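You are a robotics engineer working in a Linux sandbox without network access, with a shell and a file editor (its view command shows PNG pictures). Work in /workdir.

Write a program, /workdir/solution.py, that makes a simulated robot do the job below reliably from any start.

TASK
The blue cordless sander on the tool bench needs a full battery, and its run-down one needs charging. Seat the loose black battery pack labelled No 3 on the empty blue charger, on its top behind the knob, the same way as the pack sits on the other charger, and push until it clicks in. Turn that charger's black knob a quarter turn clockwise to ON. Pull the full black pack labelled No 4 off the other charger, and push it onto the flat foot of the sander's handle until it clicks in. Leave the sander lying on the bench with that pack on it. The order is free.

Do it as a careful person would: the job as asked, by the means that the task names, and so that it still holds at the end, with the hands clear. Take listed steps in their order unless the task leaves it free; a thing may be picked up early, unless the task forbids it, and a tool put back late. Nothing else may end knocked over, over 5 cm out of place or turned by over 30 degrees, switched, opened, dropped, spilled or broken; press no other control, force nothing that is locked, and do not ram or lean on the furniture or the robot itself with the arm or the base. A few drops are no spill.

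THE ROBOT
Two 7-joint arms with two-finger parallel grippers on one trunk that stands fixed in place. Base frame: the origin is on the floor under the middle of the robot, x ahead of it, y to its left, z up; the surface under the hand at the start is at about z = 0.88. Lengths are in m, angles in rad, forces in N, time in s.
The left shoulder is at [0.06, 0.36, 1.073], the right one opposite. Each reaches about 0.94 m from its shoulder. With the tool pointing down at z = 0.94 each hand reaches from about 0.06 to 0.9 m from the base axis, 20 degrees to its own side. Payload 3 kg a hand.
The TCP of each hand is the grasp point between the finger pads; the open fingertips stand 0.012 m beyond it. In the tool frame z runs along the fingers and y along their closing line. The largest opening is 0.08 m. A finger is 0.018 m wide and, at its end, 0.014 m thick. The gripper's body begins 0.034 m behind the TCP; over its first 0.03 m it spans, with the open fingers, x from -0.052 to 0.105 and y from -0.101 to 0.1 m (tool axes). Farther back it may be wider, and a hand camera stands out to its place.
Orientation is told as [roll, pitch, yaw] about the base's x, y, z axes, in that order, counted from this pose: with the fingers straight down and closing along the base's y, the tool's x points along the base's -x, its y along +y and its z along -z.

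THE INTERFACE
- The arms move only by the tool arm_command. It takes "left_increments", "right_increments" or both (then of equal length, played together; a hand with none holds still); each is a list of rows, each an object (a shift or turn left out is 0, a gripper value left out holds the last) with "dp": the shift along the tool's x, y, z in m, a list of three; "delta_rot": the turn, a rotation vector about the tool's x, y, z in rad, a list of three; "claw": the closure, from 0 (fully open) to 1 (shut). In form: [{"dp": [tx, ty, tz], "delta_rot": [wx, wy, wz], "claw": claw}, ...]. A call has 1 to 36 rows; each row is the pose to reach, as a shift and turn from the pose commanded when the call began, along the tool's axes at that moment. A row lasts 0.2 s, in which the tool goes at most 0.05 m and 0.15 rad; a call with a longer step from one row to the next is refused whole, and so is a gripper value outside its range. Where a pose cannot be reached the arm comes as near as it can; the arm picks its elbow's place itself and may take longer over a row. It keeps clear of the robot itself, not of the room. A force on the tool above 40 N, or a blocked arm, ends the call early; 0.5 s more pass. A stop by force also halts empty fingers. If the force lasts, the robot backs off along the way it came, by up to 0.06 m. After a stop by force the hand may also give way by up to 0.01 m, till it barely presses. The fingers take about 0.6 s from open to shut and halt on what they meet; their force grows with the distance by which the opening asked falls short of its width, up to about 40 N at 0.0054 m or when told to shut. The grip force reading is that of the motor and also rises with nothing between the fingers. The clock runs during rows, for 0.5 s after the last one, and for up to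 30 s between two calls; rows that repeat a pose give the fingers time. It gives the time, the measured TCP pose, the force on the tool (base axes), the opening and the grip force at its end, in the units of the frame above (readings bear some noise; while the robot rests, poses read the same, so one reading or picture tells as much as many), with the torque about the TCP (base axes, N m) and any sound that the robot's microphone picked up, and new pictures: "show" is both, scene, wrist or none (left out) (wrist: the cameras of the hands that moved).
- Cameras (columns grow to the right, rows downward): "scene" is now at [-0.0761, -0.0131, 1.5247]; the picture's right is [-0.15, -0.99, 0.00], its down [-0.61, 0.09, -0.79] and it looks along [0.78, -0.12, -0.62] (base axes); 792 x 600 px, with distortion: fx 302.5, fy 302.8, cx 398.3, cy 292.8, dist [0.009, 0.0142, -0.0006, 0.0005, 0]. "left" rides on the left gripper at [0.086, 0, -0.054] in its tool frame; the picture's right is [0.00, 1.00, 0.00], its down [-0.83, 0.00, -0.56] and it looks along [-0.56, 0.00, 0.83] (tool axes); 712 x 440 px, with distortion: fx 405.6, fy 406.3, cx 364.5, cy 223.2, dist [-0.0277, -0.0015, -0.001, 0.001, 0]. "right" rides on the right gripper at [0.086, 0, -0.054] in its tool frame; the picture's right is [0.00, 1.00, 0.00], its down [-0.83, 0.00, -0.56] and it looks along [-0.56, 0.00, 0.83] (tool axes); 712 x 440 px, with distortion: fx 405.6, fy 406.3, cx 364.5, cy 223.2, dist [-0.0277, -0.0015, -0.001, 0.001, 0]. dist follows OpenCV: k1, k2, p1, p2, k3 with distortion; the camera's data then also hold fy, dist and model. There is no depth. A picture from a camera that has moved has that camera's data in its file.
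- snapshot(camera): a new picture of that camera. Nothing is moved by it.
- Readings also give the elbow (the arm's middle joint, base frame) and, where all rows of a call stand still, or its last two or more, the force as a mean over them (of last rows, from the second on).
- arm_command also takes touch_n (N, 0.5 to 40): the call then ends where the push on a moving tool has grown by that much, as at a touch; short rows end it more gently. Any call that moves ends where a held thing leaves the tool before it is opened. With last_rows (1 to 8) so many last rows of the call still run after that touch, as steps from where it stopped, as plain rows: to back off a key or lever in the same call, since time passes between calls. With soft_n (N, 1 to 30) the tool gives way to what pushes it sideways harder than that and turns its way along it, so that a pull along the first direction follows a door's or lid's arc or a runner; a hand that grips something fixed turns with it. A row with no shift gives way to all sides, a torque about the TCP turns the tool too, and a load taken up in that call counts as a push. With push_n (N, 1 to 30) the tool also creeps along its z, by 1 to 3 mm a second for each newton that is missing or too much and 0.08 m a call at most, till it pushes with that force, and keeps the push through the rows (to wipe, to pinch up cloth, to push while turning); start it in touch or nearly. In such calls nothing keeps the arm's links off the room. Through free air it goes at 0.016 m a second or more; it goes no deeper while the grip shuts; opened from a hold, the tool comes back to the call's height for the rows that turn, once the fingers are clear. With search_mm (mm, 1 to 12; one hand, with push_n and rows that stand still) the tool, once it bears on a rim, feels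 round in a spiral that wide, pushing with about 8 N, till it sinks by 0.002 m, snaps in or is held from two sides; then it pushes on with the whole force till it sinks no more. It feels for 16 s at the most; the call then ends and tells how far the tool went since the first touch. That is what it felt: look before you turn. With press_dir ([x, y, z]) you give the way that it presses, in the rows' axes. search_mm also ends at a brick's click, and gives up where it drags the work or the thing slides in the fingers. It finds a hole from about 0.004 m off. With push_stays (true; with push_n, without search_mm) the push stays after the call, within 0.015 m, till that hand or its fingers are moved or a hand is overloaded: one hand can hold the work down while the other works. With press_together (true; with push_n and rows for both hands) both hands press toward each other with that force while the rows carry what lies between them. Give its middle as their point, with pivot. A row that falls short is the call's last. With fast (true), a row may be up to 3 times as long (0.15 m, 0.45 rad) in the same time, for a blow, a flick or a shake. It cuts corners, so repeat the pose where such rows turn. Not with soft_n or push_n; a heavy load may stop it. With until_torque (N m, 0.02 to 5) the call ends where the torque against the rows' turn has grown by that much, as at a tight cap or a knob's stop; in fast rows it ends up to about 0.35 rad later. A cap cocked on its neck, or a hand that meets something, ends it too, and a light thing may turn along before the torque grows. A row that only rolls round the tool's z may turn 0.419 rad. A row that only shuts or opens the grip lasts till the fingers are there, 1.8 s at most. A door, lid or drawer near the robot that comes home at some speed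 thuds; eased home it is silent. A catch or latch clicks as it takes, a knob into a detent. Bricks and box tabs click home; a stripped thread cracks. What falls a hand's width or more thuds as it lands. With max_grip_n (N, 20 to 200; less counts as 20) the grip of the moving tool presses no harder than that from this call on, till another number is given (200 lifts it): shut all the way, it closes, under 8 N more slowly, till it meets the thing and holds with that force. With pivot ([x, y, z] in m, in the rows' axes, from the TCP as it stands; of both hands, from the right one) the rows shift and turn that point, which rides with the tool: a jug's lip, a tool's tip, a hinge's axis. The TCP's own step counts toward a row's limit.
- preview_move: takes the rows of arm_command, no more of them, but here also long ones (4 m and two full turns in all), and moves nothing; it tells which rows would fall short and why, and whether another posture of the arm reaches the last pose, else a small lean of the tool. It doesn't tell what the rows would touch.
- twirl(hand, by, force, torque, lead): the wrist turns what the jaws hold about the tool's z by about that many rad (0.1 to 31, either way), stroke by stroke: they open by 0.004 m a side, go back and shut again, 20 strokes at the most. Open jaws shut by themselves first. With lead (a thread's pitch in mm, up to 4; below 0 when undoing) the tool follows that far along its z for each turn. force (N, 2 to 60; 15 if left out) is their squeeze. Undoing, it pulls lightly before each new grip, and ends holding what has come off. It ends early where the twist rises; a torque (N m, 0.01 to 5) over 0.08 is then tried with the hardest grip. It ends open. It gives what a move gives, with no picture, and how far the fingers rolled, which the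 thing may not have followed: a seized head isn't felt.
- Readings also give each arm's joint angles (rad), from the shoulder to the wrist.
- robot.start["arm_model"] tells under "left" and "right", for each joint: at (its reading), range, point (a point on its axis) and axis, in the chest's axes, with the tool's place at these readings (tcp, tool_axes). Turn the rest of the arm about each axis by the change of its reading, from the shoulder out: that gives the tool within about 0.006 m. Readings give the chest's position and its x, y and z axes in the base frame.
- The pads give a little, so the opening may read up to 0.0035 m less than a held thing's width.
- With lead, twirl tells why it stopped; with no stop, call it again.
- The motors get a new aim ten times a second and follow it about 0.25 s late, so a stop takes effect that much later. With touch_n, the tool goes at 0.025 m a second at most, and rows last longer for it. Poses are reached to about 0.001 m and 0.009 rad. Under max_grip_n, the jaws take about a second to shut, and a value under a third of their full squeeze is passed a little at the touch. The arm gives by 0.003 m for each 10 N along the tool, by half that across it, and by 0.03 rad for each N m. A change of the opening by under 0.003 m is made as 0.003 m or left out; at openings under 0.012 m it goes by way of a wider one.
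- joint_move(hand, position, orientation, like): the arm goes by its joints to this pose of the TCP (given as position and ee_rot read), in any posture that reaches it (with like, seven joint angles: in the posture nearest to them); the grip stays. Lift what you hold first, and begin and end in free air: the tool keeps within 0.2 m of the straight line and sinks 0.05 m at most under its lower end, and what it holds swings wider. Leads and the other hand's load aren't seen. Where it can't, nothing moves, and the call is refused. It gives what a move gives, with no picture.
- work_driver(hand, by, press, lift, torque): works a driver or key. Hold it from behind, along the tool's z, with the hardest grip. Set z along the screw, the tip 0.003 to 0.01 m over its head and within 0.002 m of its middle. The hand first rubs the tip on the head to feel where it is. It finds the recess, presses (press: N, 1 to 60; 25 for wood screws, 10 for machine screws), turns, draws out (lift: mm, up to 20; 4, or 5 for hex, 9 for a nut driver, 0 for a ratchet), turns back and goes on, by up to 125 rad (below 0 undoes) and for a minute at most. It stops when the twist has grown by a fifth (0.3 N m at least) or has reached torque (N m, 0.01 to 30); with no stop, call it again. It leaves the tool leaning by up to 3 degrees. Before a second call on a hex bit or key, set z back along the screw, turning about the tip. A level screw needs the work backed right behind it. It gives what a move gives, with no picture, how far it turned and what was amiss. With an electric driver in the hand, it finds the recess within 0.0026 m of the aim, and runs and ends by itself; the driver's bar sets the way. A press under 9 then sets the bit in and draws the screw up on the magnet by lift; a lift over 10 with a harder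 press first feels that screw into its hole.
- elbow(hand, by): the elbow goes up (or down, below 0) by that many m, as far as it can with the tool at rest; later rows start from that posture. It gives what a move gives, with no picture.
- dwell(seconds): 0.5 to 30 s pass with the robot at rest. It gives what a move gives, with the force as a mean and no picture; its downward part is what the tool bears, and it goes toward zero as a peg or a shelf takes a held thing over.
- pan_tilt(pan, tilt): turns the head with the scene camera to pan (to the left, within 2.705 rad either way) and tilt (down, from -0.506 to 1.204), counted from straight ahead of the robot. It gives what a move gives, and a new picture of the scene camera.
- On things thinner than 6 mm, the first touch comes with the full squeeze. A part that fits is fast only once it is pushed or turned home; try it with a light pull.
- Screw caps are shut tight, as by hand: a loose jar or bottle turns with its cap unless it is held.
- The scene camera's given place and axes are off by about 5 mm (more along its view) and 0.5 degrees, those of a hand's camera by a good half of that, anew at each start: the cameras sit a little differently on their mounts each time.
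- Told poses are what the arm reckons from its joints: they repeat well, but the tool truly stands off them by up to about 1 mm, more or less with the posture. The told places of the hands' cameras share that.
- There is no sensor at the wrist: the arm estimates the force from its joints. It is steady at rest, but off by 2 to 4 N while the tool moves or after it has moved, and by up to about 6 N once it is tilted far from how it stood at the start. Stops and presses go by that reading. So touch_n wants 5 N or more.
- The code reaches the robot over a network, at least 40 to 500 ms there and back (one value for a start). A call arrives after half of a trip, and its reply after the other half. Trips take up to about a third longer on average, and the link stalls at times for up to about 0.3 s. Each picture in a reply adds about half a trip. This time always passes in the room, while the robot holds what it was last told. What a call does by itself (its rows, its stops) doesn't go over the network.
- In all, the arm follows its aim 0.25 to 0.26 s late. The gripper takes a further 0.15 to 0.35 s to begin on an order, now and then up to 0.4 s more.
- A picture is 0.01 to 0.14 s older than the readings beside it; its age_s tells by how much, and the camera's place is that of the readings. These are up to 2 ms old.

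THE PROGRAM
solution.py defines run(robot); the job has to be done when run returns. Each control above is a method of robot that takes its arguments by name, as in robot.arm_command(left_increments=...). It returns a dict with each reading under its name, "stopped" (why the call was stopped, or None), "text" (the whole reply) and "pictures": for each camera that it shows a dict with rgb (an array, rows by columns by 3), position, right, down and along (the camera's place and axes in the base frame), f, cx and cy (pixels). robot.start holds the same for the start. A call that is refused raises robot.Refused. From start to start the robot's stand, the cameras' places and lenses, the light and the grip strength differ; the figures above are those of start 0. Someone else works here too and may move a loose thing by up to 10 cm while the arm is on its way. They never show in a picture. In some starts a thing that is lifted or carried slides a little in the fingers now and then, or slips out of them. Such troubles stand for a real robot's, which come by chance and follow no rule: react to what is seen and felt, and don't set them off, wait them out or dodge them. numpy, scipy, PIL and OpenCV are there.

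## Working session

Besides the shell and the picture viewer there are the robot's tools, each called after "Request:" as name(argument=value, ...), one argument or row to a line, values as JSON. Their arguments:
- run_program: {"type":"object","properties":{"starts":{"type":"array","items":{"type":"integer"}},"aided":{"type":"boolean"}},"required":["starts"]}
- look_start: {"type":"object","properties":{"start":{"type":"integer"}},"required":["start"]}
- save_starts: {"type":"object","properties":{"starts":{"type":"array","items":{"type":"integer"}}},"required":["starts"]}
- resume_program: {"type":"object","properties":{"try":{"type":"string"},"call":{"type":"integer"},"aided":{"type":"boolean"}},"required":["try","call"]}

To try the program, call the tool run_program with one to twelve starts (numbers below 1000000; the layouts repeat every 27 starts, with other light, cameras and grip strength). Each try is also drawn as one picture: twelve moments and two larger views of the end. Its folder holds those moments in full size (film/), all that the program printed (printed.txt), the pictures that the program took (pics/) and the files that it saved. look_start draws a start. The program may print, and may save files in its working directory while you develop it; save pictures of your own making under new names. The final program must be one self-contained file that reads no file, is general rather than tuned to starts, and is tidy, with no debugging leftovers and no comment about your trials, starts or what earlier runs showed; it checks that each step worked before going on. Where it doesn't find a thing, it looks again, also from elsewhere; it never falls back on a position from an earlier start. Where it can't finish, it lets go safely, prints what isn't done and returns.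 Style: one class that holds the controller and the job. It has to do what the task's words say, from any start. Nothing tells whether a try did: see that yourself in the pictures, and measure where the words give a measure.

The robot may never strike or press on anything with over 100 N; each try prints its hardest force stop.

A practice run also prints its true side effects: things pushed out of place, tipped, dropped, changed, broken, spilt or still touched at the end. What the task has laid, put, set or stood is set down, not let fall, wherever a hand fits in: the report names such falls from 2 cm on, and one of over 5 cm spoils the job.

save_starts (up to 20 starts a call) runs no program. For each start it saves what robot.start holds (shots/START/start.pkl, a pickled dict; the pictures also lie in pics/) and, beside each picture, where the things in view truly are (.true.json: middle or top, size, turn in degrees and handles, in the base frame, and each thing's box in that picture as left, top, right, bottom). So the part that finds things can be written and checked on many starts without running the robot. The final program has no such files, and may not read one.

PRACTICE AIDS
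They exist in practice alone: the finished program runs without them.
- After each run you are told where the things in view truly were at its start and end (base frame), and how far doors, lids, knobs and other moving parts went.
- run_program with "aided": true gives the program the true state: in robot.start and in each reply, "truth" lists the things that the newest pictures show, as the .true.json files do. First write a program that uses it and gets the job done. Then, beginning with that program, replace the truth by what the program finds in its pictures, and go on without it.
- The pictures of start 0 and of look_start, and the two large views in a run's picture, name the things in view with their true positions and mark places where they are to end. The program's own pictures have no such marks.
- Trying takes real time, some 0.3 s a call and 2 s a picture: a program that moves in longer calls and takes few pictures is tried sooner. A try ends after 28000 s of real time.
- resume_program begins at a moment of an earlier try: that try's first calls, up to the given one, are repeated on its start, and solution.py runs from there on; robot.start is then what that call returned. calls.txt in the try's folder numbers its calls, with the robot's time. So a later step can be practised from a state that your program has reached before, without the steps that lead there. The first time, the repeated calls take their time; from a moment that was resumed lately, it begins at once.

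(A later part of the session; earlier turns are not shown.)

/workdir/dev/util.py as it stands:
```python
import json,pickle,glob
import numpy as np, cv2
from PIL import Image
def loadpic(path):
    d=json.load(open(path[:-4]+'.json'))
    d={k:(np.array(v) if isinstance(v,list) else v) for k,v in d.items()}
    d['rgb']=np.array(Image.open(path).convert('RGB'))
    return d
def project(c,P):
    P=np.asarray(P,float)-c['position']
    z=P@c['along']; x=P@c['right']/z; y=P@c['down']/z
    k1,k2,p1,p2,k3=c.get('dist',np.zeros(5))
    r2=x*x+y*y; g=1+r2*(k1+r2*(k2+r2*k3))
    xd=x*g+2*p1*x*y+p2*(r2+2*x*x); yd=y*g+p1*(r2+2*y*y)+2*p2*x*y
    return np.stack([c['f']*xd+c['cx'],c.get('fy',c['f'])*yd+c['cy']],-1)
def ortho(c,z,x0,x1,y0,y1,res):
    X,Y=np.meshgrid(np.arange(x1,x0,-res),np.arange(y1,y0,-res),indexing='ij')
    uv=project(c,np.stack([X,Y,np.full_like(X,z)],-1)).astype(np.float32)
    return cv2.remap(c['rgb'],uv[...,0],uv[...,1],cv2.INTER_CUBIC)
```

View /tmp/m.png

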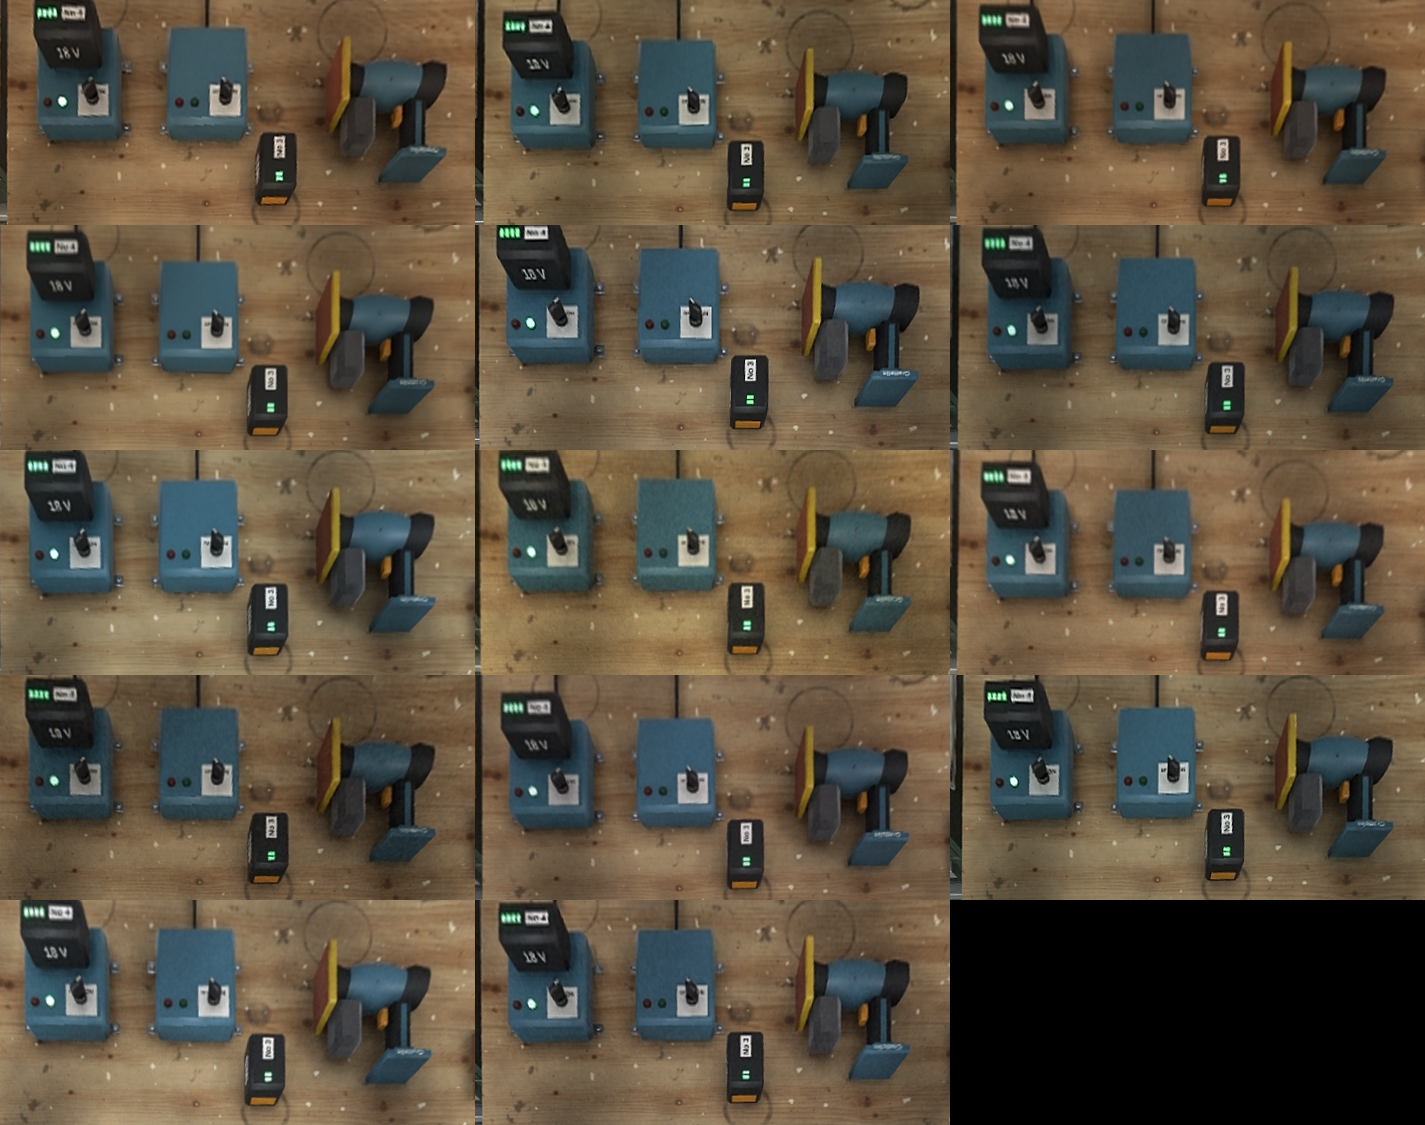

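```bash
cd /workdir; cat > dev/base.py <<'E'
import numpy as np, cv2, json
from scipy.spatial.transform import Rotation as Rot
R0=np.diag([-1.,1.,-1.])
def rpy(r=0,p=0,y=0): return Rot.from_euler('xyz',[r,p,y]).as_matrix()@R0
D=np.radians
class B:
    def __init__(s,robot):
        s.robot=robot; s.r=robot.start
    def pose(s,h): return np.array(s.r[h+'_position']),rpy(*s.r[h+'_ee_rot'])
    def rows(s,h,p=None,R=None,claw=None,v=0.04,w=0.13,hold=0):
        p0,Ra=s.pose(h)
        dp=np.zeros(3) if p is None else Ra.T@(np.array(p)-p0)
        dr=np.zeros(3) if R is None else Rot.from_matrix(Ra.T@R).as_rotvec()
        n=int(min(36-hold,max(1,np.ceil(np.linalg.norm(dp)/v),np.ceil(np.linalg.norm(dr)/w))))
        rows=[{'dp':(dp*(i+1)/n).tolist(),'delta_rot':(dr*(i+1)/n).tolist()} for i in range(n)]
        rows+= [dict(rows[-1]) for _ in range(hold)]
        if claw is not None:
            for r in rows: r['claw']=float(claw)
        return rows
    def move(s,h,p=None,R=None,claw=None,v=0.04,w=0.13,hold=0,tag='',**kw):
        s.r=s.robot.arm_command(**{h+'_increments':s.rows(h,p,R,claw,v,w,hold)},**kw)
        s.log(h,tag,p)
        return s.r
    def log(s,h,tag='',p=None):
        r=s.r
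        known=('time_s','left_','right_','chest','head')
        extra=[l for l in r['text'].split('\n') if not l.startswith(known)]
        print(tag,h,'t',r['time_s'],'aim',None if p is None else np.round(p,4).tolist(),'p',r[h+'_position'],r[h+'_ee_rot'],'F',r[h+'_force'],'T',r[h+'_ft_torque'],'op',r[h+'_opening'],r[h+'_gripper_force'],'q',r[h+'_joint angles'],'STOP',r['stopped'],extra)
    def view(s,h,pt,dist,R):
        cam=np.array(pt)-dist*(R@np.array([-0.56,0,0.83]))
        return s.move(h,cam-R@np.array([0.086,0,-0.054]),R,show='wrist',tag='view')
    def truth(s,flt=('pack','sander','switch')):
        for t in s.r.get('truth',[]):
            if any(f in t['name'] for f in flt): print('    TRUTH',{k:v for k,v in t.items() if k not in('box','boxes')})
E
cat > dev/e1.py <<'E'
def run(robot):
    b=B(robot)
    print(robot.start.get('truth'))
    b.view('right',[0.43,-0.18,0.92],0.30,rpy(0,D(15),0)); print(b.r.get('truth')); print(b.r.keys())
    b.view('right',[0.48,-0.42,0.92],0.36,rpy(0,D(25),0))
    b.view('right',[0.42,-0.43,0.92],0.26,rpy(0,D(-10),0))
    b.view('right',[0.58,-0.03,0.93],0.28,rpy(0,D(20),0))
    b.view('right',[0.54,-0.065,0.94],0.17,rpy(0,D(0),0))
    b.move('right',[0.4,-0.3,1.2],rpy())
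    b.view('left',[0.61,0.23,0.96],0.28,rpy(0,D(15),0)); print(b.r.get('truth'))
    b.view('left',[0.63,0.23,0.96],0.25,rpy(0,0,D(-90)))
    b.view('left',[0.63,0.23,0.96],0.25,rpy(0,0,0))
    b.view('left',[0.63,0.23,0.96],0.25,rpy(0,0,D(90)))
E
cat dev/base.py dev/e1.py > solution.py
```

```text
(no output)
```

Request:
run_program(
  starts=[0],
  aided=true,
)

```text
start 0: the program ran to its end; ended at 32 s after 10 calls; force stops 0; side effects: none; picture: runs/002_start0/film.png
truly, at the start (base frame, m): right battery charger middle [0.75, -0.03, 1.055], turned -90.0 degrees; right battery charger switch middle [0.54, -0.065, 0.945], turned to 0.0 degrees (shut 0.0, open 90.0); left battery charger middle [0.75, 0.23, 1.055], turned -90.0 degrees; cordless sander middle [0.528, -0.39, 0.916], turned -90.0 degrees
truly, at the end (base frame, m): right battery charger middle [0.75, -0.03, 1.055], turned -90.0 degrees; right battery charger switch middle [0.54, -0.065, 0.945], turned to 0.0 degrees (shut 0.0, open 90.0); left battery charger middle [0.75, 0.23, 1.055], turned -90.0 degrees; cordless sander middle [0.528, -0.39, 0.916], turned -90.0 degrees; battery pack middle [0.63, 0.23, 0.96], turned -90.0 degrees; left battery charger switch middle [0.54, 0.195, 0.945], turned to 90.0 degrees (shut 0.0, open 90.0); battery pack middle [0.42, -0.17, 0.91], turned 0.0 degrees; cordless sander trigger middle [0.522, -0.411, 0.916], slid to -0.0 (shut 0.0, open 0.006); drivers drawer middle [0.524, 0.0, 0.751], slid to 0.0 (shut 0.0, open 0.337)
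truly, parts that move: right battery charger switch turns from 0 (shut) to 90 (open) degrees: 0 at the start, 0 to 0 on the way, 0 at the end; cordless sander trigger slides from 0 (shut) to 6 (open) mm: -0 at the start, -0 to -0 on the way, -0 at the end; drivers drawer slides from 0 (shut) to 337 (open) mm: 0 at the start, 0 to 0 on the way, 0 at the end; left battery charger switch turns from 0 (shut) to 90 (open) degrees: 90 at the start, 90 to 90 on the way, 90 at the end; first screw cabinet drawer slides from 0 (shut) to 120 (open) mm: -0 at the start, -0 to -0 on the way, -0 at the end; seventh screw cabinet drawer slides from 0 (shut) to 120 (open) mm: 0 at the start, 0 to 0 on the way, 0 at the end; spanners drawer slides from 0 (shut) to 337 (open) mm: 0 at the start, 0 to 0 on the way, 0 at the end
eft t 19.8 aim [0.5878, 0.23, 1.1506] p [0.5865, 0.2297, 1.151] [0.003, 0.258, -0.003] F [0.7, -0.2, 0.0] T [0.03, -0.06, -0.1] op 0.0799 0.0 q [0.159, 0.108, 0.066, 1.688, 0.047, 1.599, 0.218] STOP None ["left joints allow a turn about the tool's z of: [3.84, -1.745]"]
[{'name': 'right battery charger', 'centre': [0.75, -0.03, 1.055], 'size': [0.2, 0.5, 0.35], 'yaw': -90.0, 'tilt': 0, 'foot_top_z': [0.88, 1.23]}, {'name': 'right battery charger switch', 'centre': [0.54, -0.065, 0.945], 'handles': [[0.54, -0.065, 0.952]], 'moves': 'turns', 'axis': [0.0, 0.0, -1.0], 'pivot': [0.54, -0.065, 0.93], 'now': 0.0, 'shut_open': [0.0, 90.0]}, {'name': 'left battery charger', 'centre': [0.75, 0.23, 1.055], 'size': [0.2, 0.5, 0.35], 'yaw': -90.0, 'tilt': 0, 'foot_top_z': [0.88, 1.23]}, {'name': 'cordless sander', 'centre': [0.528, -0.39, 0.916], 'size': [0.212, 0.072, 0.224], 'yaw': -90.0, 'tilt': 90, 'foot_top_z': [0.88, 0.952], 'handles': [[0.485, -0.442, 0.916]]}, {'name':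 'battery pack', 'centre': [0.63, 0.23, 0.96], 'size': [0.11, 0.072, 0.06], 'yaw': -90.0, 'tilt': 0, 'foot_top_z': [0.93, 0.99]}, {'name': 'left battery charger switch', 'centre': [0.54, 0.195, 0.945], 'handles': [[0.54, 0.195, 0.952]], 'moves': 'turns', 'axis': [0.0, 0.0, -1.0], 'pivot': [0.54, 0.195, 0.93], 'now': 90.0, 'shut_open': [0.0, 90.0]}, {'name': 'battery pack', 'centre': [0.42, -0.17, 0.91], 'size': [0.11, 0.072, 0.06], 'yaw': 0.0, 'tilt': 0, 'foot_top_z': [0.88, 0.939]}, {'name': 'cordless sander trigger', 'centre': [0.522, -0.411, 0.916], 'handles': [[0.522, -0.404, 0.916]], 'moves': 'slides', 'axis': [0.0, -1.0, 0.0], 'now': -0.0, 'shut_open': [0.0, 0.006]}]
view left t 24.1 aim [0.63, 0.284, 1.1135] p [0.6303, 0.2833, 1.1123] [-0.007, -0.006, -1.565] F [-1.8, -0.5, 1.2] T [0.15, -0.21, 0.0] op 0.0799 0.1 q [0.063, 0.061, 0.07, 1.885, 0.002, 1.201, -1.433] STOP None ["left joints allow a turn about the tool's z of: [2.094, -3.491]"]
view left t 27.8 aim [0.576, 0.23, 1.1135] p [0.5759, 0.2311, 1.1133] [0.005, -0.005, -0.002] F [0.4, -1.1, 0.0] T [0.25, -0.02, 0.0] op 0.0799 0.0 q [0.112, -0.08, 0.133, 2.053, 0.005, 1.164, 0.239] STOP None ["left joints allow a turn about the tool's z of: [3.84, -1.745]"]
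view left t 31.4 aim [0.63, 0.176, 1.1135] p [0.6302, 0.1749, 1.1142] [0.005, -0.001, 1.572] F [-1.0, 0.9, -0.1] T [-0.03, -0.09, -0.07] op 0.0799 0.0 q [0.169, 0.134, 0.154, 1.787, -0.023, 1.227, 1.901] STOP None ["left joints allow a turn about the tool's z of: [5.585, -0.175]"]
```

```bash
cd /workdir; ls runs/002_start0 runs/002_start0/pics; cat runs/002_start0/calls.txt | cut -c1-200 | head -4; grep -a -E '^(view|dict)' runs/002_start0/printed.txt | cut -c1-700 | head -3
cat > dev/mont.py <<'E'
import sys
from PIL import Image
out=sys.argv[1]; cols=int(sys.argv[2]); sc=float(sys.argv[3]); fs=sys.argv[4:]
ims=[Image.open(f).convert('RGB') for f in fs]
ims=[i.resize((int(i.width*sc),int(i.height*sc)),Image.LANCZOS) for i in ims]
w=max(i.width for i in ims);h=max(i.height for i in ims)
W=Image.new('RGB',(w*cols,h*((len(ims)+cols-1)//cols)))
for k,i in enumerate(ims): W.paste(i,((k%cols)*w,(k//cols)*h))
W.save(out)
E
python3 dev/mont.py /tmp/m.jpg 2 1 $(ls runs/002_start0/pics/00[1-5]_right.png) runs/002_start0/pics/008_left.png
```

```text
runs/002_start0:
calls.txt
film
film.png
pics
printed.txt
solution.py

runs/002_start0/pics:
000_left.json
000_left.png
000_right.json
000_right.png
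000_scene.json
000_scene.png
001_right.json
001_right.png
002_right.json
002_right.png
004_right.json
004_right.png
005_right.json
005_right.png
007_right.json
007_right.png
010_left.json
010_left.png
011_left.json
011_left.png
013_left.json
013_left.png
014_left.json
014_left.png
1 2.5 s arm_command
2 5.1 s arm_command
3 7.2 s arm_command
4 11.4 s arm_command
view right t 2.5 aim [0.4013, -0.18, 1.1296] p [0.4016, -0.1807, 1.1293] [0.002, 0.265, 0.002] F [-0.5, -0.1, -0.4] T [-0.07, -0.07, 0.05] op 0.0799 0.1 q [0.394, -0.38, 0.028, 2.283, 0.119, 1.482, 0.393] STOP None ["right joints allow a turn about the tool's z of: [1.745, -5.236]"]
dict_keys(['stopped', 'text', 'time_s', 'left_position', 'left_ee_rot', 'left_force', 'left_ft_torque', 'left_opening', 'left_gripper_force', 'left_joint angles', 'left_elbow', 'right_position', 'right_ee_rot', 'right_force', 'right_ft_torque', 'right_opening', 'right_gripper_force', 'right_joint angles', 'right_elbow', "right joints allow a turn about the tool's z of", 'chest position', 'chest axes', 'head pan, tilt', 'truth', 'pictures'])
view right t 5.1 aim [0.4787, -0.42, 1.1907] p [0.478, -0.42, 1.192] [0.0, 0.435, -0.003] F [0.3, 1.3, -1.2] T [-0.28, 0.03, 0.05] op 0.0799 0.0 q [0.18, -0.15, -0.274, 1.876, -0.077, 1.841, -0.082] STOP None ["right joints allow a turn about the tool's z of: [2.094, -3.491]"]Traceback (most recent call last):
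  File "/workdir/dev/mont.py", line 4, in <module>
    ims=[Image.open(f).convert('RGB') for f in fs]
         ~~~~~~~~~~^^^
    fp = builtins.open(filename, "rb")
FileNotFoundError: [Errno 2] No such file or directory: 'runs/002_start0/pics/008_left.png'
```

View /tmp/m.jpg

```text
The path /tmp/m.jpg does not exist. Please provide a valid path.
```

```bash
cd /workdir; P=runs/002_start0/pics; python3 dev/mont.py /tmp/m.jpg 2 1 $P/00[1-7]_right.png $P/011_left.png
```

```text
(no output)
```

View /tmp/m.jpg

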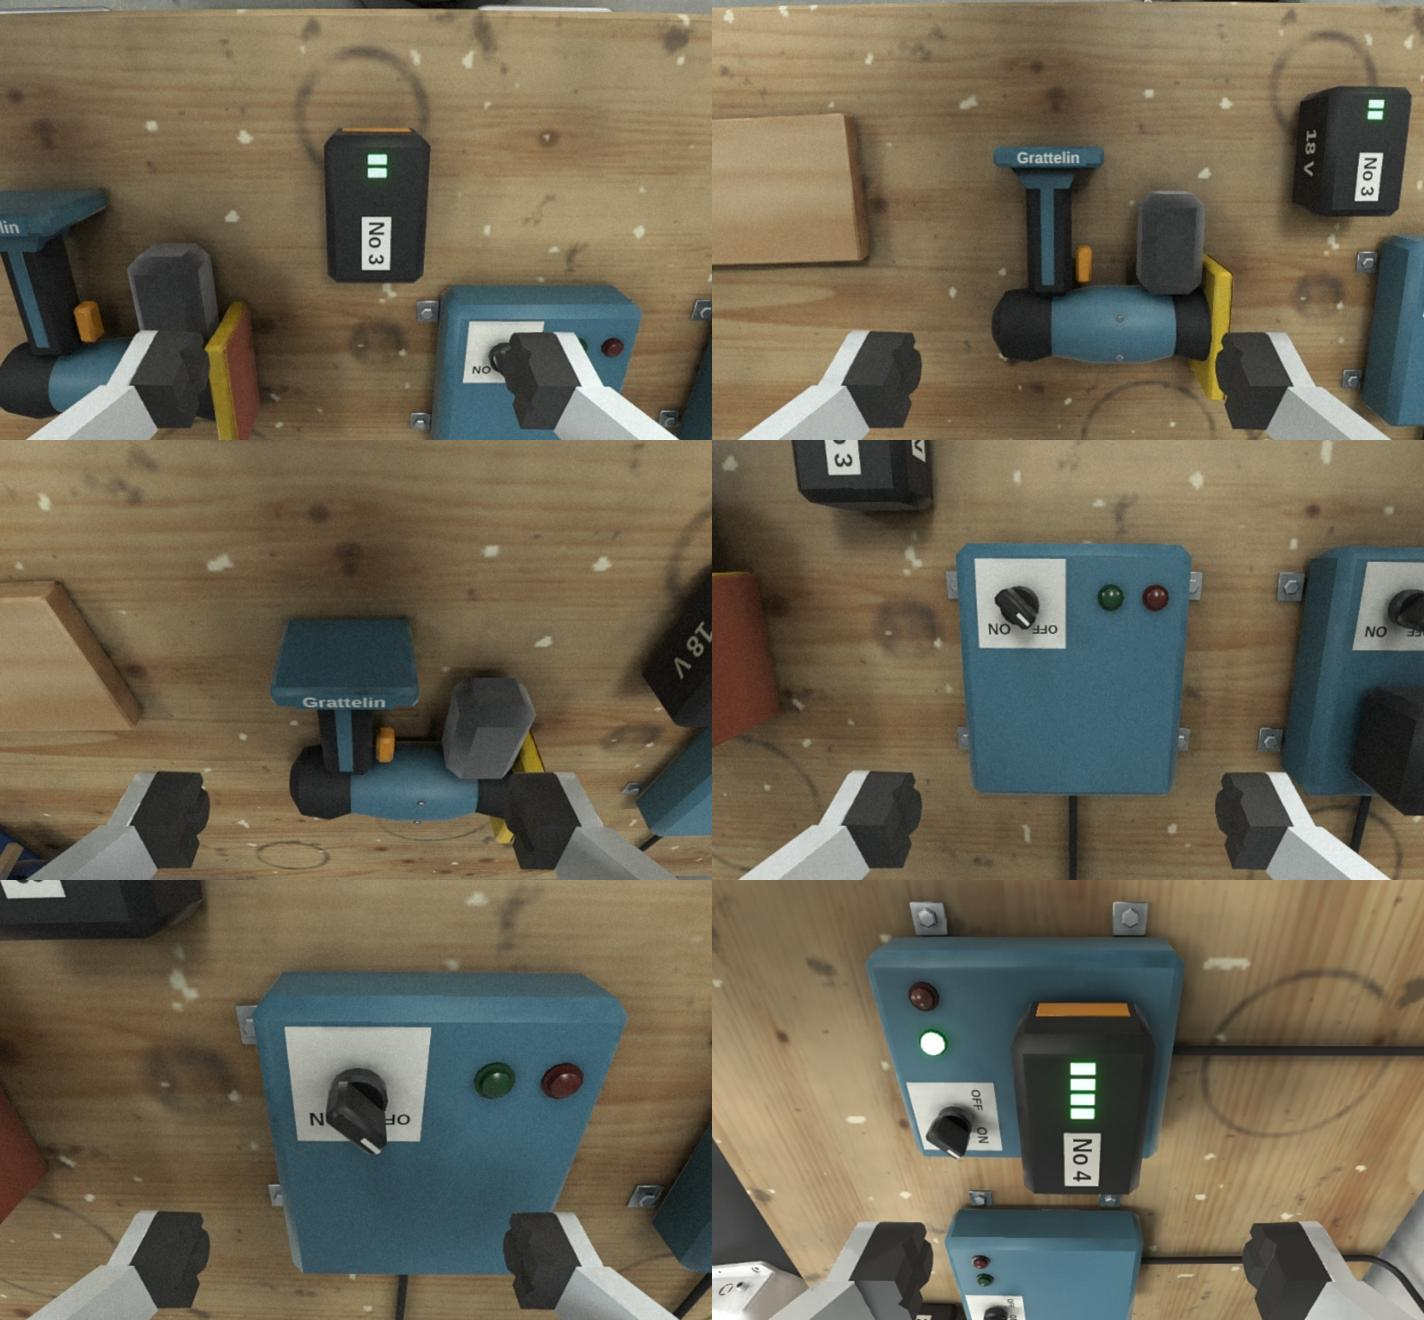

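```bash
cd /workdir; cat >> dev/util.py <<'E'
def grid(c,z,x0,x1,y0,y1,res,step=0.01):
    im=ortho(c,z,x0,x1,y0,y1,res)
    im=(255*(im/255.)**0.7).astype(np.uint8)
    ov=im.copy()
    for x in np.arange(np.ceil(x0/step)*step,x1,step):
        r=int(round((x1-x)/res)); cv2.line(ov,(0,r),(im.shape[1],r),(255,255,255),1)
    for y in np.arange(np.ceil(y0/step)*step,y1,step):
        q=int(round((y1-y)/res)); cv2.line(ov,(q,0),(q,im.shape[0]),(255,255,255),1)
    im=cv2.addWeighted(im,0.8,ov,0.2,0)
    for x in np.arange(np.ceil(x0/step/2)*step*2,x1,2*step):
        cv2.putText(im,'%.2f'%x,(0,int(round((x1-x)/res))+4),0,0.4,(255,0,0),1)
    for y in np.arange(np.ceil(y0/step/2)*step*2,y1,2*step):
        cv2.putText(im,'%.2f'%y,(int(round((y1-y)/res))-18,10),0,0.4,(255,0,0),1)
    return im
E
cat > /tmp/a.py <<'E'
import sys; sys.path.insert(0,'dev')
from util import *
P='runs/002_start0/pics/'
Image.fromarray(grid(loadpic(P+'002_right.png'),0.916,0.39,0.66,-0.52,-0.26,0.0004)).save('/tmp/g1.png')
Image.fromarray(grid(loadpic(P+'002_right.png'),0.952,0.39,0.66,-0.52,-0.26,0.0004)).save('/tmp/g2.png')
Image.fromarray(grid(loadpic(P+'005_right.png'),0.93,0.47,0.73,-0.16,0.1,0.0004)).save('/tmp/g3.png')
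Image.fromarray(grid(loadpic(P+'001_right.png'),0.94,0.35,0.49,-0.24,-0.10,0.00022)).save('/tmp/g4.png')
E
python3 /tmp/a.py; python3 dev/mont.py /tmp/m.jpg 2 1 /tmp/g[1-4].png
cat > dev/e2.py <<'E'
def run(robot):
    b=B(robot); h='right'
    b.move(h,[0.42,-0.17,1.0],rpy(),show='wrist')
    b.move(h,[0.42,-0.17,0.96],rpy(),v=0.02)
    b.move(h,[0.42,-0.17,0.915],rpy(),v=0.01,show='wrist')
    b.move(h,claw=1,show='wrist',tag='grip')
    b.move(h,[0.42,-0.17,1.02],rpy(),v=0.02,hold=3,show='wrist',tag='lift')
    R=rpy(0,0,D(-90))
    b.move(h,[0.63,-0.03,1.02],R,v=0.02)
    b.move(h,[0.63,-0.03,0.98],R,v=0.02,hold=2,show='both')
    for k in range(14):
        z=0.974-0.002*k
        b.r=robot.arm_command(right_increments=[{'dp':[0,0,0.006 if k==0 else 0.002]}]*3); b.log(h,'push %.3f'%z)
        if b.r['stopped'] or 'click' in b.r['text']: print(b.r['text']); print(b.r.keys()); break
    b.move(h,claw=0,show='wrist',tag='open')
    b.move(h,[0.63,-0.03,1.1],R,v=0.02,show='both'); b.truth()
    R=rpy(0,0,D(45))
    b.move(h,[0.54,-0.065,1.04],R,show='both')
E
cat dev/base.py dev/e2.py > solution.py
```

```text
(no output)
```

View /tmp/m.jpg

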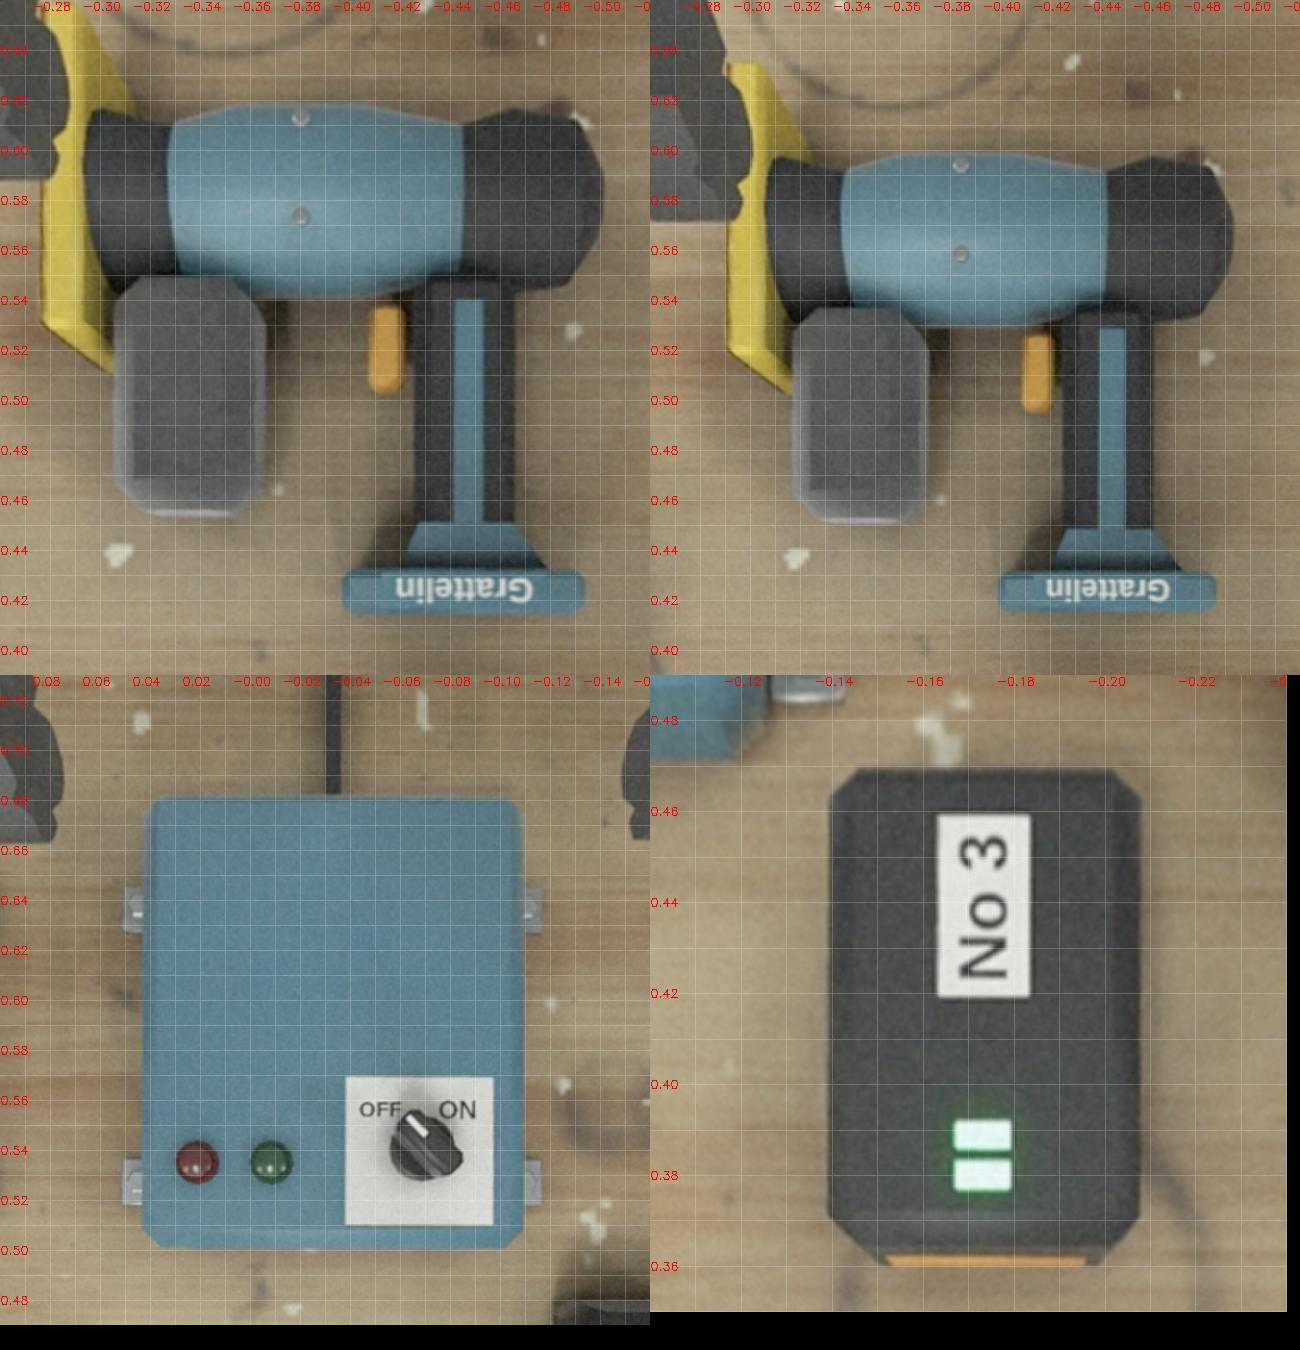

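Request:
run_program(
  starts=[0],
  aided=true,
)

```text
start 0: the program ran to its end; ended at 48 s after 24 calls; force stops 0; side effects: none; picture: runs/003_start0/film.png
truly, at the start (base frame, m): right battery charger middle [0.75, -0.03, 1.055], turned -90.0 degrees; right battery charger switch middle [0.54, -0.065, 0.945], turned to 0.0 degrees (shut 0.0, open 90.0); left battery charger middle [0.75, 0.23, 1.055], turned -90.0 degrees; cordless sander middle [0.528, -0.39, 0.916], turned -90.0 degrees
truly, at the end (base frame, m): right battery charger middle [0.75, -0.03, 1.055], turned -90.0 degrees; right battery charger switch middle [0.54, -0.065, 0.945], turned to 0.0 degrees (shut 0.0, open 90.0); left battery charger middle [0.75, 0.23, 1.055], turned -90.0 degrees; cordless sander middle [0.528, -0.39, 0.916], turned -90.0 degrees; battery pack middle [0.63, -0.03, 0.96], turned -90.0 degrees; left battery charger switch middle [0.54, 0.195, 0.945], turned to 90.0 degrees (shut 0.0, open 90.0); drivers drawer middle [0.524, 0.0, 0.751], slid to 0.0 (shut 0.0, open 0.337); battery pack middle [0.63, 0.23, 0.96], turned -90.0 degrees; cordless sander trigger middle [0.522, -0.411, 0.916], slid to -0.0 (shut 0.0, open 0.006)
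truly, parts that move: right battery charger switch turns from 0 (shut) to 90 (open) degrees: 0 at the start, 0 to 0 on the way, 0 at the end; cordless sander trigger slides from 0 (shut) to 6 (open) mm: -0 at the start, -0 to -0 on the way, -0 at the end; drivers drawer slides from 0 (shut) to 337 (open) mm: 0 at the start, 0 to 0 on the way, 0 at the end; left battery charger switch turns from 0 (shut) to 90 (open) degrees: 90 at the start, 90 to 90 on the way, 90 at the end; spanners drawer slides from 0 (shut) to 337 (open) mm: 0 at the start, 0 to 0 on the way, 0 at the end
right t 35.9 aim None p [0.6304, -0.0296, 0.9646] [0.002, 0.009, -1.574] F [-5.0, -3.8, 20.4] T [-0.22, -0.87, -0.3] op 0.072 39.8 q [0.606, 0.442, -0.094, 1.744, 0.058, 0.955, 2.061] STOP None ["right joints allow a turn about the tool's z of: [0.0, -6.283]"]
push 0.948 right t 37.3 aim None p [0.6304, -0.0295, 0.9641] [0.002, 0.01, -1.574] F [-5.8, -3.9, 26.8] T [-0.46, 0.5, 0.14] op 0.072 39.9 q [0.606, 0.442, -0.094, 1.744, 0.059, 0.953, 2.061] STOP None ["right joints allow a turn about the tool's z of: [0.0, -6.283]"]
open right t 40.0 aim None p [0.6303, -0.0297, 0.9643] [0.002, 0.009, -1.574] F [-0.8, 0.6, -0.9] T [-0.14, -0.05, 0.03] op 0.0799 0.0 q [0.606, 0.44, -0.094, 1.747, 0.059, 0.953, 2.061] STOP None ["right joints allow a turn about the tool's z of: [0.0, -6.283]"]
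 right t 42.4 aim [0.63, -0.03, 1.1] p [0.6298, -0.029, 1.0829] [-0.002, -0.007, -1.566] F [-1.0, 0.1, -2.0] T [-0.07, -0.13, 0.04] op 0.0799 0.0 q [0.613, 0.339, -0.101, 1.581, 0.03, 1.227, 2.073] STOP None ["right joints allow a turn about the tool's z of: [0.0, -5.934]"]
    TRUTH {'name': 'right battery charger switch', 'centre': [0.54, -0.065, 0.945], 'handles': [[0.54, -0.065, 0.952]], 'moves': 'turns', 'axis': [0.0, 0.0, -1.0], 'pivot': [0.54, -0.065, 0.93], 'now': 0.0, 'shut_open': [0.0, 90.0]}
    TRUTH {'name': 'cordless sander', 'centre': [0.528, -0.39, 0.916], 'size': [0.212, 0.072, 0.224], 'yaw': -90.0, 'tilt': 90, 'foot_top_z': [0.88, 0.952], 'handles': [[0.485, -0.442, 0.916]]}
    TRUTH {'name': 'battery pack', 'centre': [0.63, -0.03, 0.96], 'size': [0.11, 0.072, 0.06], 'yaw': -90.0, 'tilt': 0, 'foot_top_z': [0.93, 0.99]}
    TRUTH {'name': 'left battery charger switch', 'centre': [0.54, 0.195, 0.945], 'handles': [[0.54, 0.195, 0.952]], 'moves': 'turns', 'axis': [0.0, 0.0, -1.0], 'pivot': [0.54, 0.195, 0.93], 'now': 90.0, 'shut_open': [0.0, 90.0]}
    TRUTH {'name': 'battery pack', 'centre': [0.63, 0.23, 0.96], 'size': [0.11, 0.072, 0.06], 'yaw': -90.0, 'tilt': 0, 'foot_top_z': [0.93, 0.99]}
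    TRUTH {'name': 'cordless sander trigger', 'centre': [0.522, -0.411, 0.916], 'handles': [[0.522, -0.404, 0.916]], 'moves': 'slides', 'axis': [0.0, -1.0, 0.0], 'now': -0.0, 'shut_open': [0.0, 0.006]}
 right t 47.4 aim [0.54, -0.065, 1.04] p [0.54, -0.0649, 1.0403] [-0.002, 0.004, 0.785] F [0.2, -0.3, -0.3] T [-0.01, 0.04, 0.05] op 0.0799 0.0 q [0.449, 0.079, 0.105, 2.053, -0.012, 1.014, -0.225] STOP None ["right joints allow a turn about the tool's z of: [2.269, -3.316]"]
```

```bash
cd /workdir; grep -av TRUTH runs/003_start0/printed.txt | sed -e 's/"right joints allow[^"]*"//' -e 's/ q \[[^]]*\]//' | cut -c1-260; ls runs/003_start0/pics | grep png | tr '\n' ' '
```

```text
 right t 3.1 aim [0.42, -0.17, 1.0] p [0.4199, -0.1706, 1.0005] [0.002, 0.0, 0.0] F [-0.5, -0.4, -0.7] T [-0.08, -0.05, 0.13] op 0.0799 0.1 STOP None []
 right t 4.7 aim [0.42, -0.17, 0.96] p [0.4205, -0.17, 0.9596] [0.0, 0.0, 0.0] F [0.4, 1.7, -0.1] T [-0.23, 0.03, 0.0] op 0.0799 0.0 STOP None []
 right t 6.5 aim [0.42, -0.17, 0.915] p [0.42, -0.1695, 0.915] [0.0, 0.0, -0.002] F [0.1, -0.5, 0.5] T [0.05, 0.06, 0.17] op 0.0799 0.0 STOP None []
grip right t 8.6 aim None p [0.42, -0.1697, 0.9151] [0.002, -0.002, -0.002] F [-0.9, -1.7, 1.0] T [-0.23, -0.14, -0.04] op 0.072 40.0 STOP None []
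lift right t 11.4 aim [0.42, -0.17, 1.02] p [0.4202, -0.1701, 1.02] [0.0, 0.0, 0.0] F [-0.6, 0.5, -6.1] T [-0.15, -0.13, 0.13] op 0.072 40.1 STOP None []
 right t 15.1 aim [0.63, -0.03, 1.02] p [0.63, -0.0293, 1.0195] [0.002, -0.007, -1.569] F [-0.4, -0.8, -5.3] T [-0.02, 0.03, 0.0] op 0.072 39.6 STOP None []
 right t 16.7 aim [0.63, -0.03, 0.98] p [0.6295, -0.0301, 0.9798] [-0.007, 0.005, -1.574] F [0.7, -0.6, -5.8] T [0.04, 0.11, -0.03] op 0.072 40.1 STOP None []
push 0.974 right t 18.5 aim None p [0.6294, -0.0299, 0.9733] [-0.007, 0.004, -1.574] F [0.0, 0.1, -5.1] T [-0.06, -0.02, 0.06] op 0.072 39.5 STOP None []
push 0.972 right t 19.9 aim None p [0.6298, -0.0299, 0.9715] [-0.007, 0.004, -1.574] F [-0.3, 0.1, -5.5] T [-0.02, 0.05, 0.04] op 0.072 40.4 STOP None []
push 0.970 right t 21.4 aim None p [0.6296, -0.03, 0.97] [-0.007, 0.004, -1.574] F [-0.5, 0.0, -5.8] T [-0.03, 0.06, 0.16] op 0.072 40.0 STOP None []
push 0.968 right t 22.9 aim None p [0.6302, -0.03, 0.967] [-0.005, 0.005, -1.574] F [1.6, -0.3, -6.3] T [-0.05, 0.06, 0.04] op 0.072 40.2 STOP None []
push 0.966 right t 24.4 aim None p [0.63, -0.0299, 0.9668] [-0.002, 0.002, -1.575] F [3.0, -0.6, -3.6] T [-0.14, 0.01, 0.0] op 0.072 39.7 STOP None []
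push 0.964 right t 25.8 aim None p [0.63, -0.0297, 0.9666] [0.0, 0.0, -1.575] F [2.6, -0.8, 1.9] T [-0.17, -0.01, 0.04] op 0.072 39.7 STOP None []
push 0.962 right t 27.2 aim None p [0.63, -0.0297, 0.9666] [0.0, 0.0, -1.575] F [2.4, -1.2, 3.8] T [-0.18, 0.0, 0.03] op 0.072 40.4 STOP None []
push 0.960 right t 28.7 aim None p [0.6301, -0.0295, 0.9665] [0.0, 0.002, -1.575] F [1.5, -1.6, 7.1] T [-0.21, 0.06, 0.03] op 0.072 39.9 STOP None []
push 0.958 right t 30.1 aim None p [0.6305, -0.0294, 0.9663] [0.0, 0.002, -1.575] F [0.8, -2.2, 10.5] T [-0.21, 0.09, 0.03] op 0.072 39.7 STOP None []
push 0.956 right t 31.5 aim None p [0.6306, -0.0295, 0.966] [0.002, 0.005, -1.574] F [0.6, -1.3, 13.5] T [-0.11, 0.12, 0.04] op 0.072 40.0 STOP None []
push 0.954 right t 33.0 aim None p [0.6304, -0.0299, 0.9656] [0.0, 0.004, -1.574] F [-2.7, -2.8, 14.6] T [0.15, -1.09, -0.09] op 0.072 40.0 STOP None [, 'heard: snap']
push 0.952 right t 34.4 aim None p [0.6304, -0.0298, 0.9652] [0.0, 0.007, -1.574] F [-1.6, -3.6, 19.7] T [-0.25, 0.98, -0.2] op 0.072 40.2 STOP None []
push 0.950 right t 35.9 aim None p [0.6304, -0.0296, 0.9646] [0.002, 0.009, -1.574] F [-5.0, -3.8, 20.4] T [-0.22, -0.87, -0.3] op 0.072 39.8 STOP None []
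push 0.948 right t 37.3 aim None p [0.6304, -0.0295, 0.9641] [0.002, 0.01, -1.574] F [-5.8, -3.9, 26.8] T [-0.46, 0.5, 0.14] op 0.072 39.9 STOP None []
open right t 40.0 aim None p [0.6303, -0.0297, 0.9643] [0.002, 0.009, -1.574] F [-0.8, 0.6, -0.9] T [-0.14, -0.05, 0.03] op 0.0799 0.0 STOP None []
 right t 42.4 aim [0.63, -0.03, 1.1] p [0.6298, -0.029, 1.0829] [-0.002, -0.007, -1.566] F [-1.0, 0.1, -2.0] T [-0.07, -0.13, 0.04] op 0.0799 0.0 STOP None []
 right t 47.4 aim [0.54, -0.065, 1.04] p [0.54, -0.0649, 1.0403] [-0.002, 0.004, 0.785] F [0.2, -0.3, -0.3] T [-0.01, 0.04, 0.05] op 0.0799 0.0 STOP None []
000_left.png 000_right.png 000_scene.png 001_right.png 003_right.png 005_right.png 006_right.png 009_right.png 009_scene.png 027_right.png 029_right.png 029_scene.png 030_right.png 030_scene.png 
```

```bash
cd /workdir
cat > dev/e3.py <<'E'
def frame(L,H):
    L=np.array(L,float);H=np.array(H,float); return np.stack([L,np.cross(H,L),H],1)
def hd(a): return np.array([np.cos(D(a)),np.sin(D(a)),0])
UP=np.array([0,0,1.])
def transfer(b,h,c0,F0,g,R,c1,F1,lift):
    c0=np.array(c0);c1=np.array(c1)
    p=c0+F0@g
    b.move(h,p-0.07*R[:,2]+0.03*UP,R,claw=0,tag='pre')
    b.move(h,p-0.06*R[:,2],R,v=0.02,show='wrist')
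    b.move(h,p,R,v=0.01,show='wrist',tag='in')
    b.move(h,claw=1,tag='grip')
    b.move(h,p+lift*UP,R,v=0.015,hold=2,show='wrist',tag='lift'); b.truth(['pack'])
    R1=F1@F0.T@R; p1=c1+F1@g
    b.move(h,p1+0.025*UP,R1,v=0.02,w=0.1,hold=2,show='both',tag='turned'); b.truth(['pack'])
    b.move(h,p1-0.004*UP,R1,v=0.005,touch_n=7,tag='down')
    b.move(h,claw=0,tag='open')
    b.move(h,p1-0.07*R1[:,2],R1,v=0.02,show='wrist',tag='out'); b.truth(['pack'])
    b.move(h,p1-0.07*R1[:,2]+0.08*UP,R1)
def run(robot):
    b=B(robot); h='right'
    R=rpy(0,0,D(45))
    b.move(h,[0.54,-0.065,0.99],R,claw=0.5,v=0.02)
    b.move(h,[0.54,-0.065,0.961],R,v=0.01,show='wrist')
    b.move(h,claw=1,tag='grip',show='wrist')
    b.move(h,None,rpy(0,0,D(-50)),w=0.08,until_torque=0.8,tag='turn',show='wrist'); b.truth(['right battery charger sw'])
    b.move(h,claw=0.5,tag='open')
    b.move(h,[0.54,-0.065,1.08],None,show='wrist'); b.truth(['right battery charger sw'])
    b.move(h,[0.45,-0.4,1.2],rpy(),claw=0)
    h='left'; R=rpy(0,0,D(-90))
    b.move(h,[0.63,0.23,1.06],R)
    b.move(h,[0.63,0.23,1.02],R,v=0.02)
    b.move(h,[0.63,0.23,0.965],R,v=0.01)
    b.move(h,claw=1,tag='grip')
    for k in range(12):
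        b.r=robot.arm_command(left_increments=[{'dp':[0,0,-0.003]}]*3); b.log(h,'pull')
        if b.r['left_position'][2]>0.973: break
    b.move(h,[0.63,0.23,1.02],R,v=0.02,show='wrist')
    R=rpy(0,0,D(-180))
    b.move(h,[0.38,0.1,1.02],R,v=0.02)
    b.move(h,[0.38,0.1,0.93],R,v=0.02)
    b.move(h,[0.38,0.1,0.91],R,v=0.005,touch_n=7,tag='down')
    b.move(h,claw=0)
    b.move(h,[0.38,0.1,1.05],R,show='both'); b.truth(['pack'])
    b.move(h,[0.38,0.1,1.05],rpy(0,0,D(-60)))
    transfer(b,h,[0.38,0.1,0.91],frame(hd(0),UP),np.array([0.032,0,0.007]),rpy(0,D(45),0),[0.38,0.0,0.935],frame(UP,hd(90)),0.07)
    transfer(b,h,[0.38,0.0,0.935],frame(UP,hd(90)),np.array([0.033,-0.013,0]),rpy(0,D(-45),0),[0.37,-0.15,0.916],frame(hd(0),hd(90)),0.04)
E
cat dev/base.py dev/e3.py > solution.py
cat > dev/show.sh <<'E'
sed -E -e 's/"(right|left) joints allow[^"]*"//' -e "s/'size': [^]]*], //" -e "s/'handles.*'now'/now/" -e 's/STOP None//' -e 's/aim None //' -e 's/, /,/g' $1/printed.txt | cut -c1-${2:-330}
E
```

```text
(no output)
```

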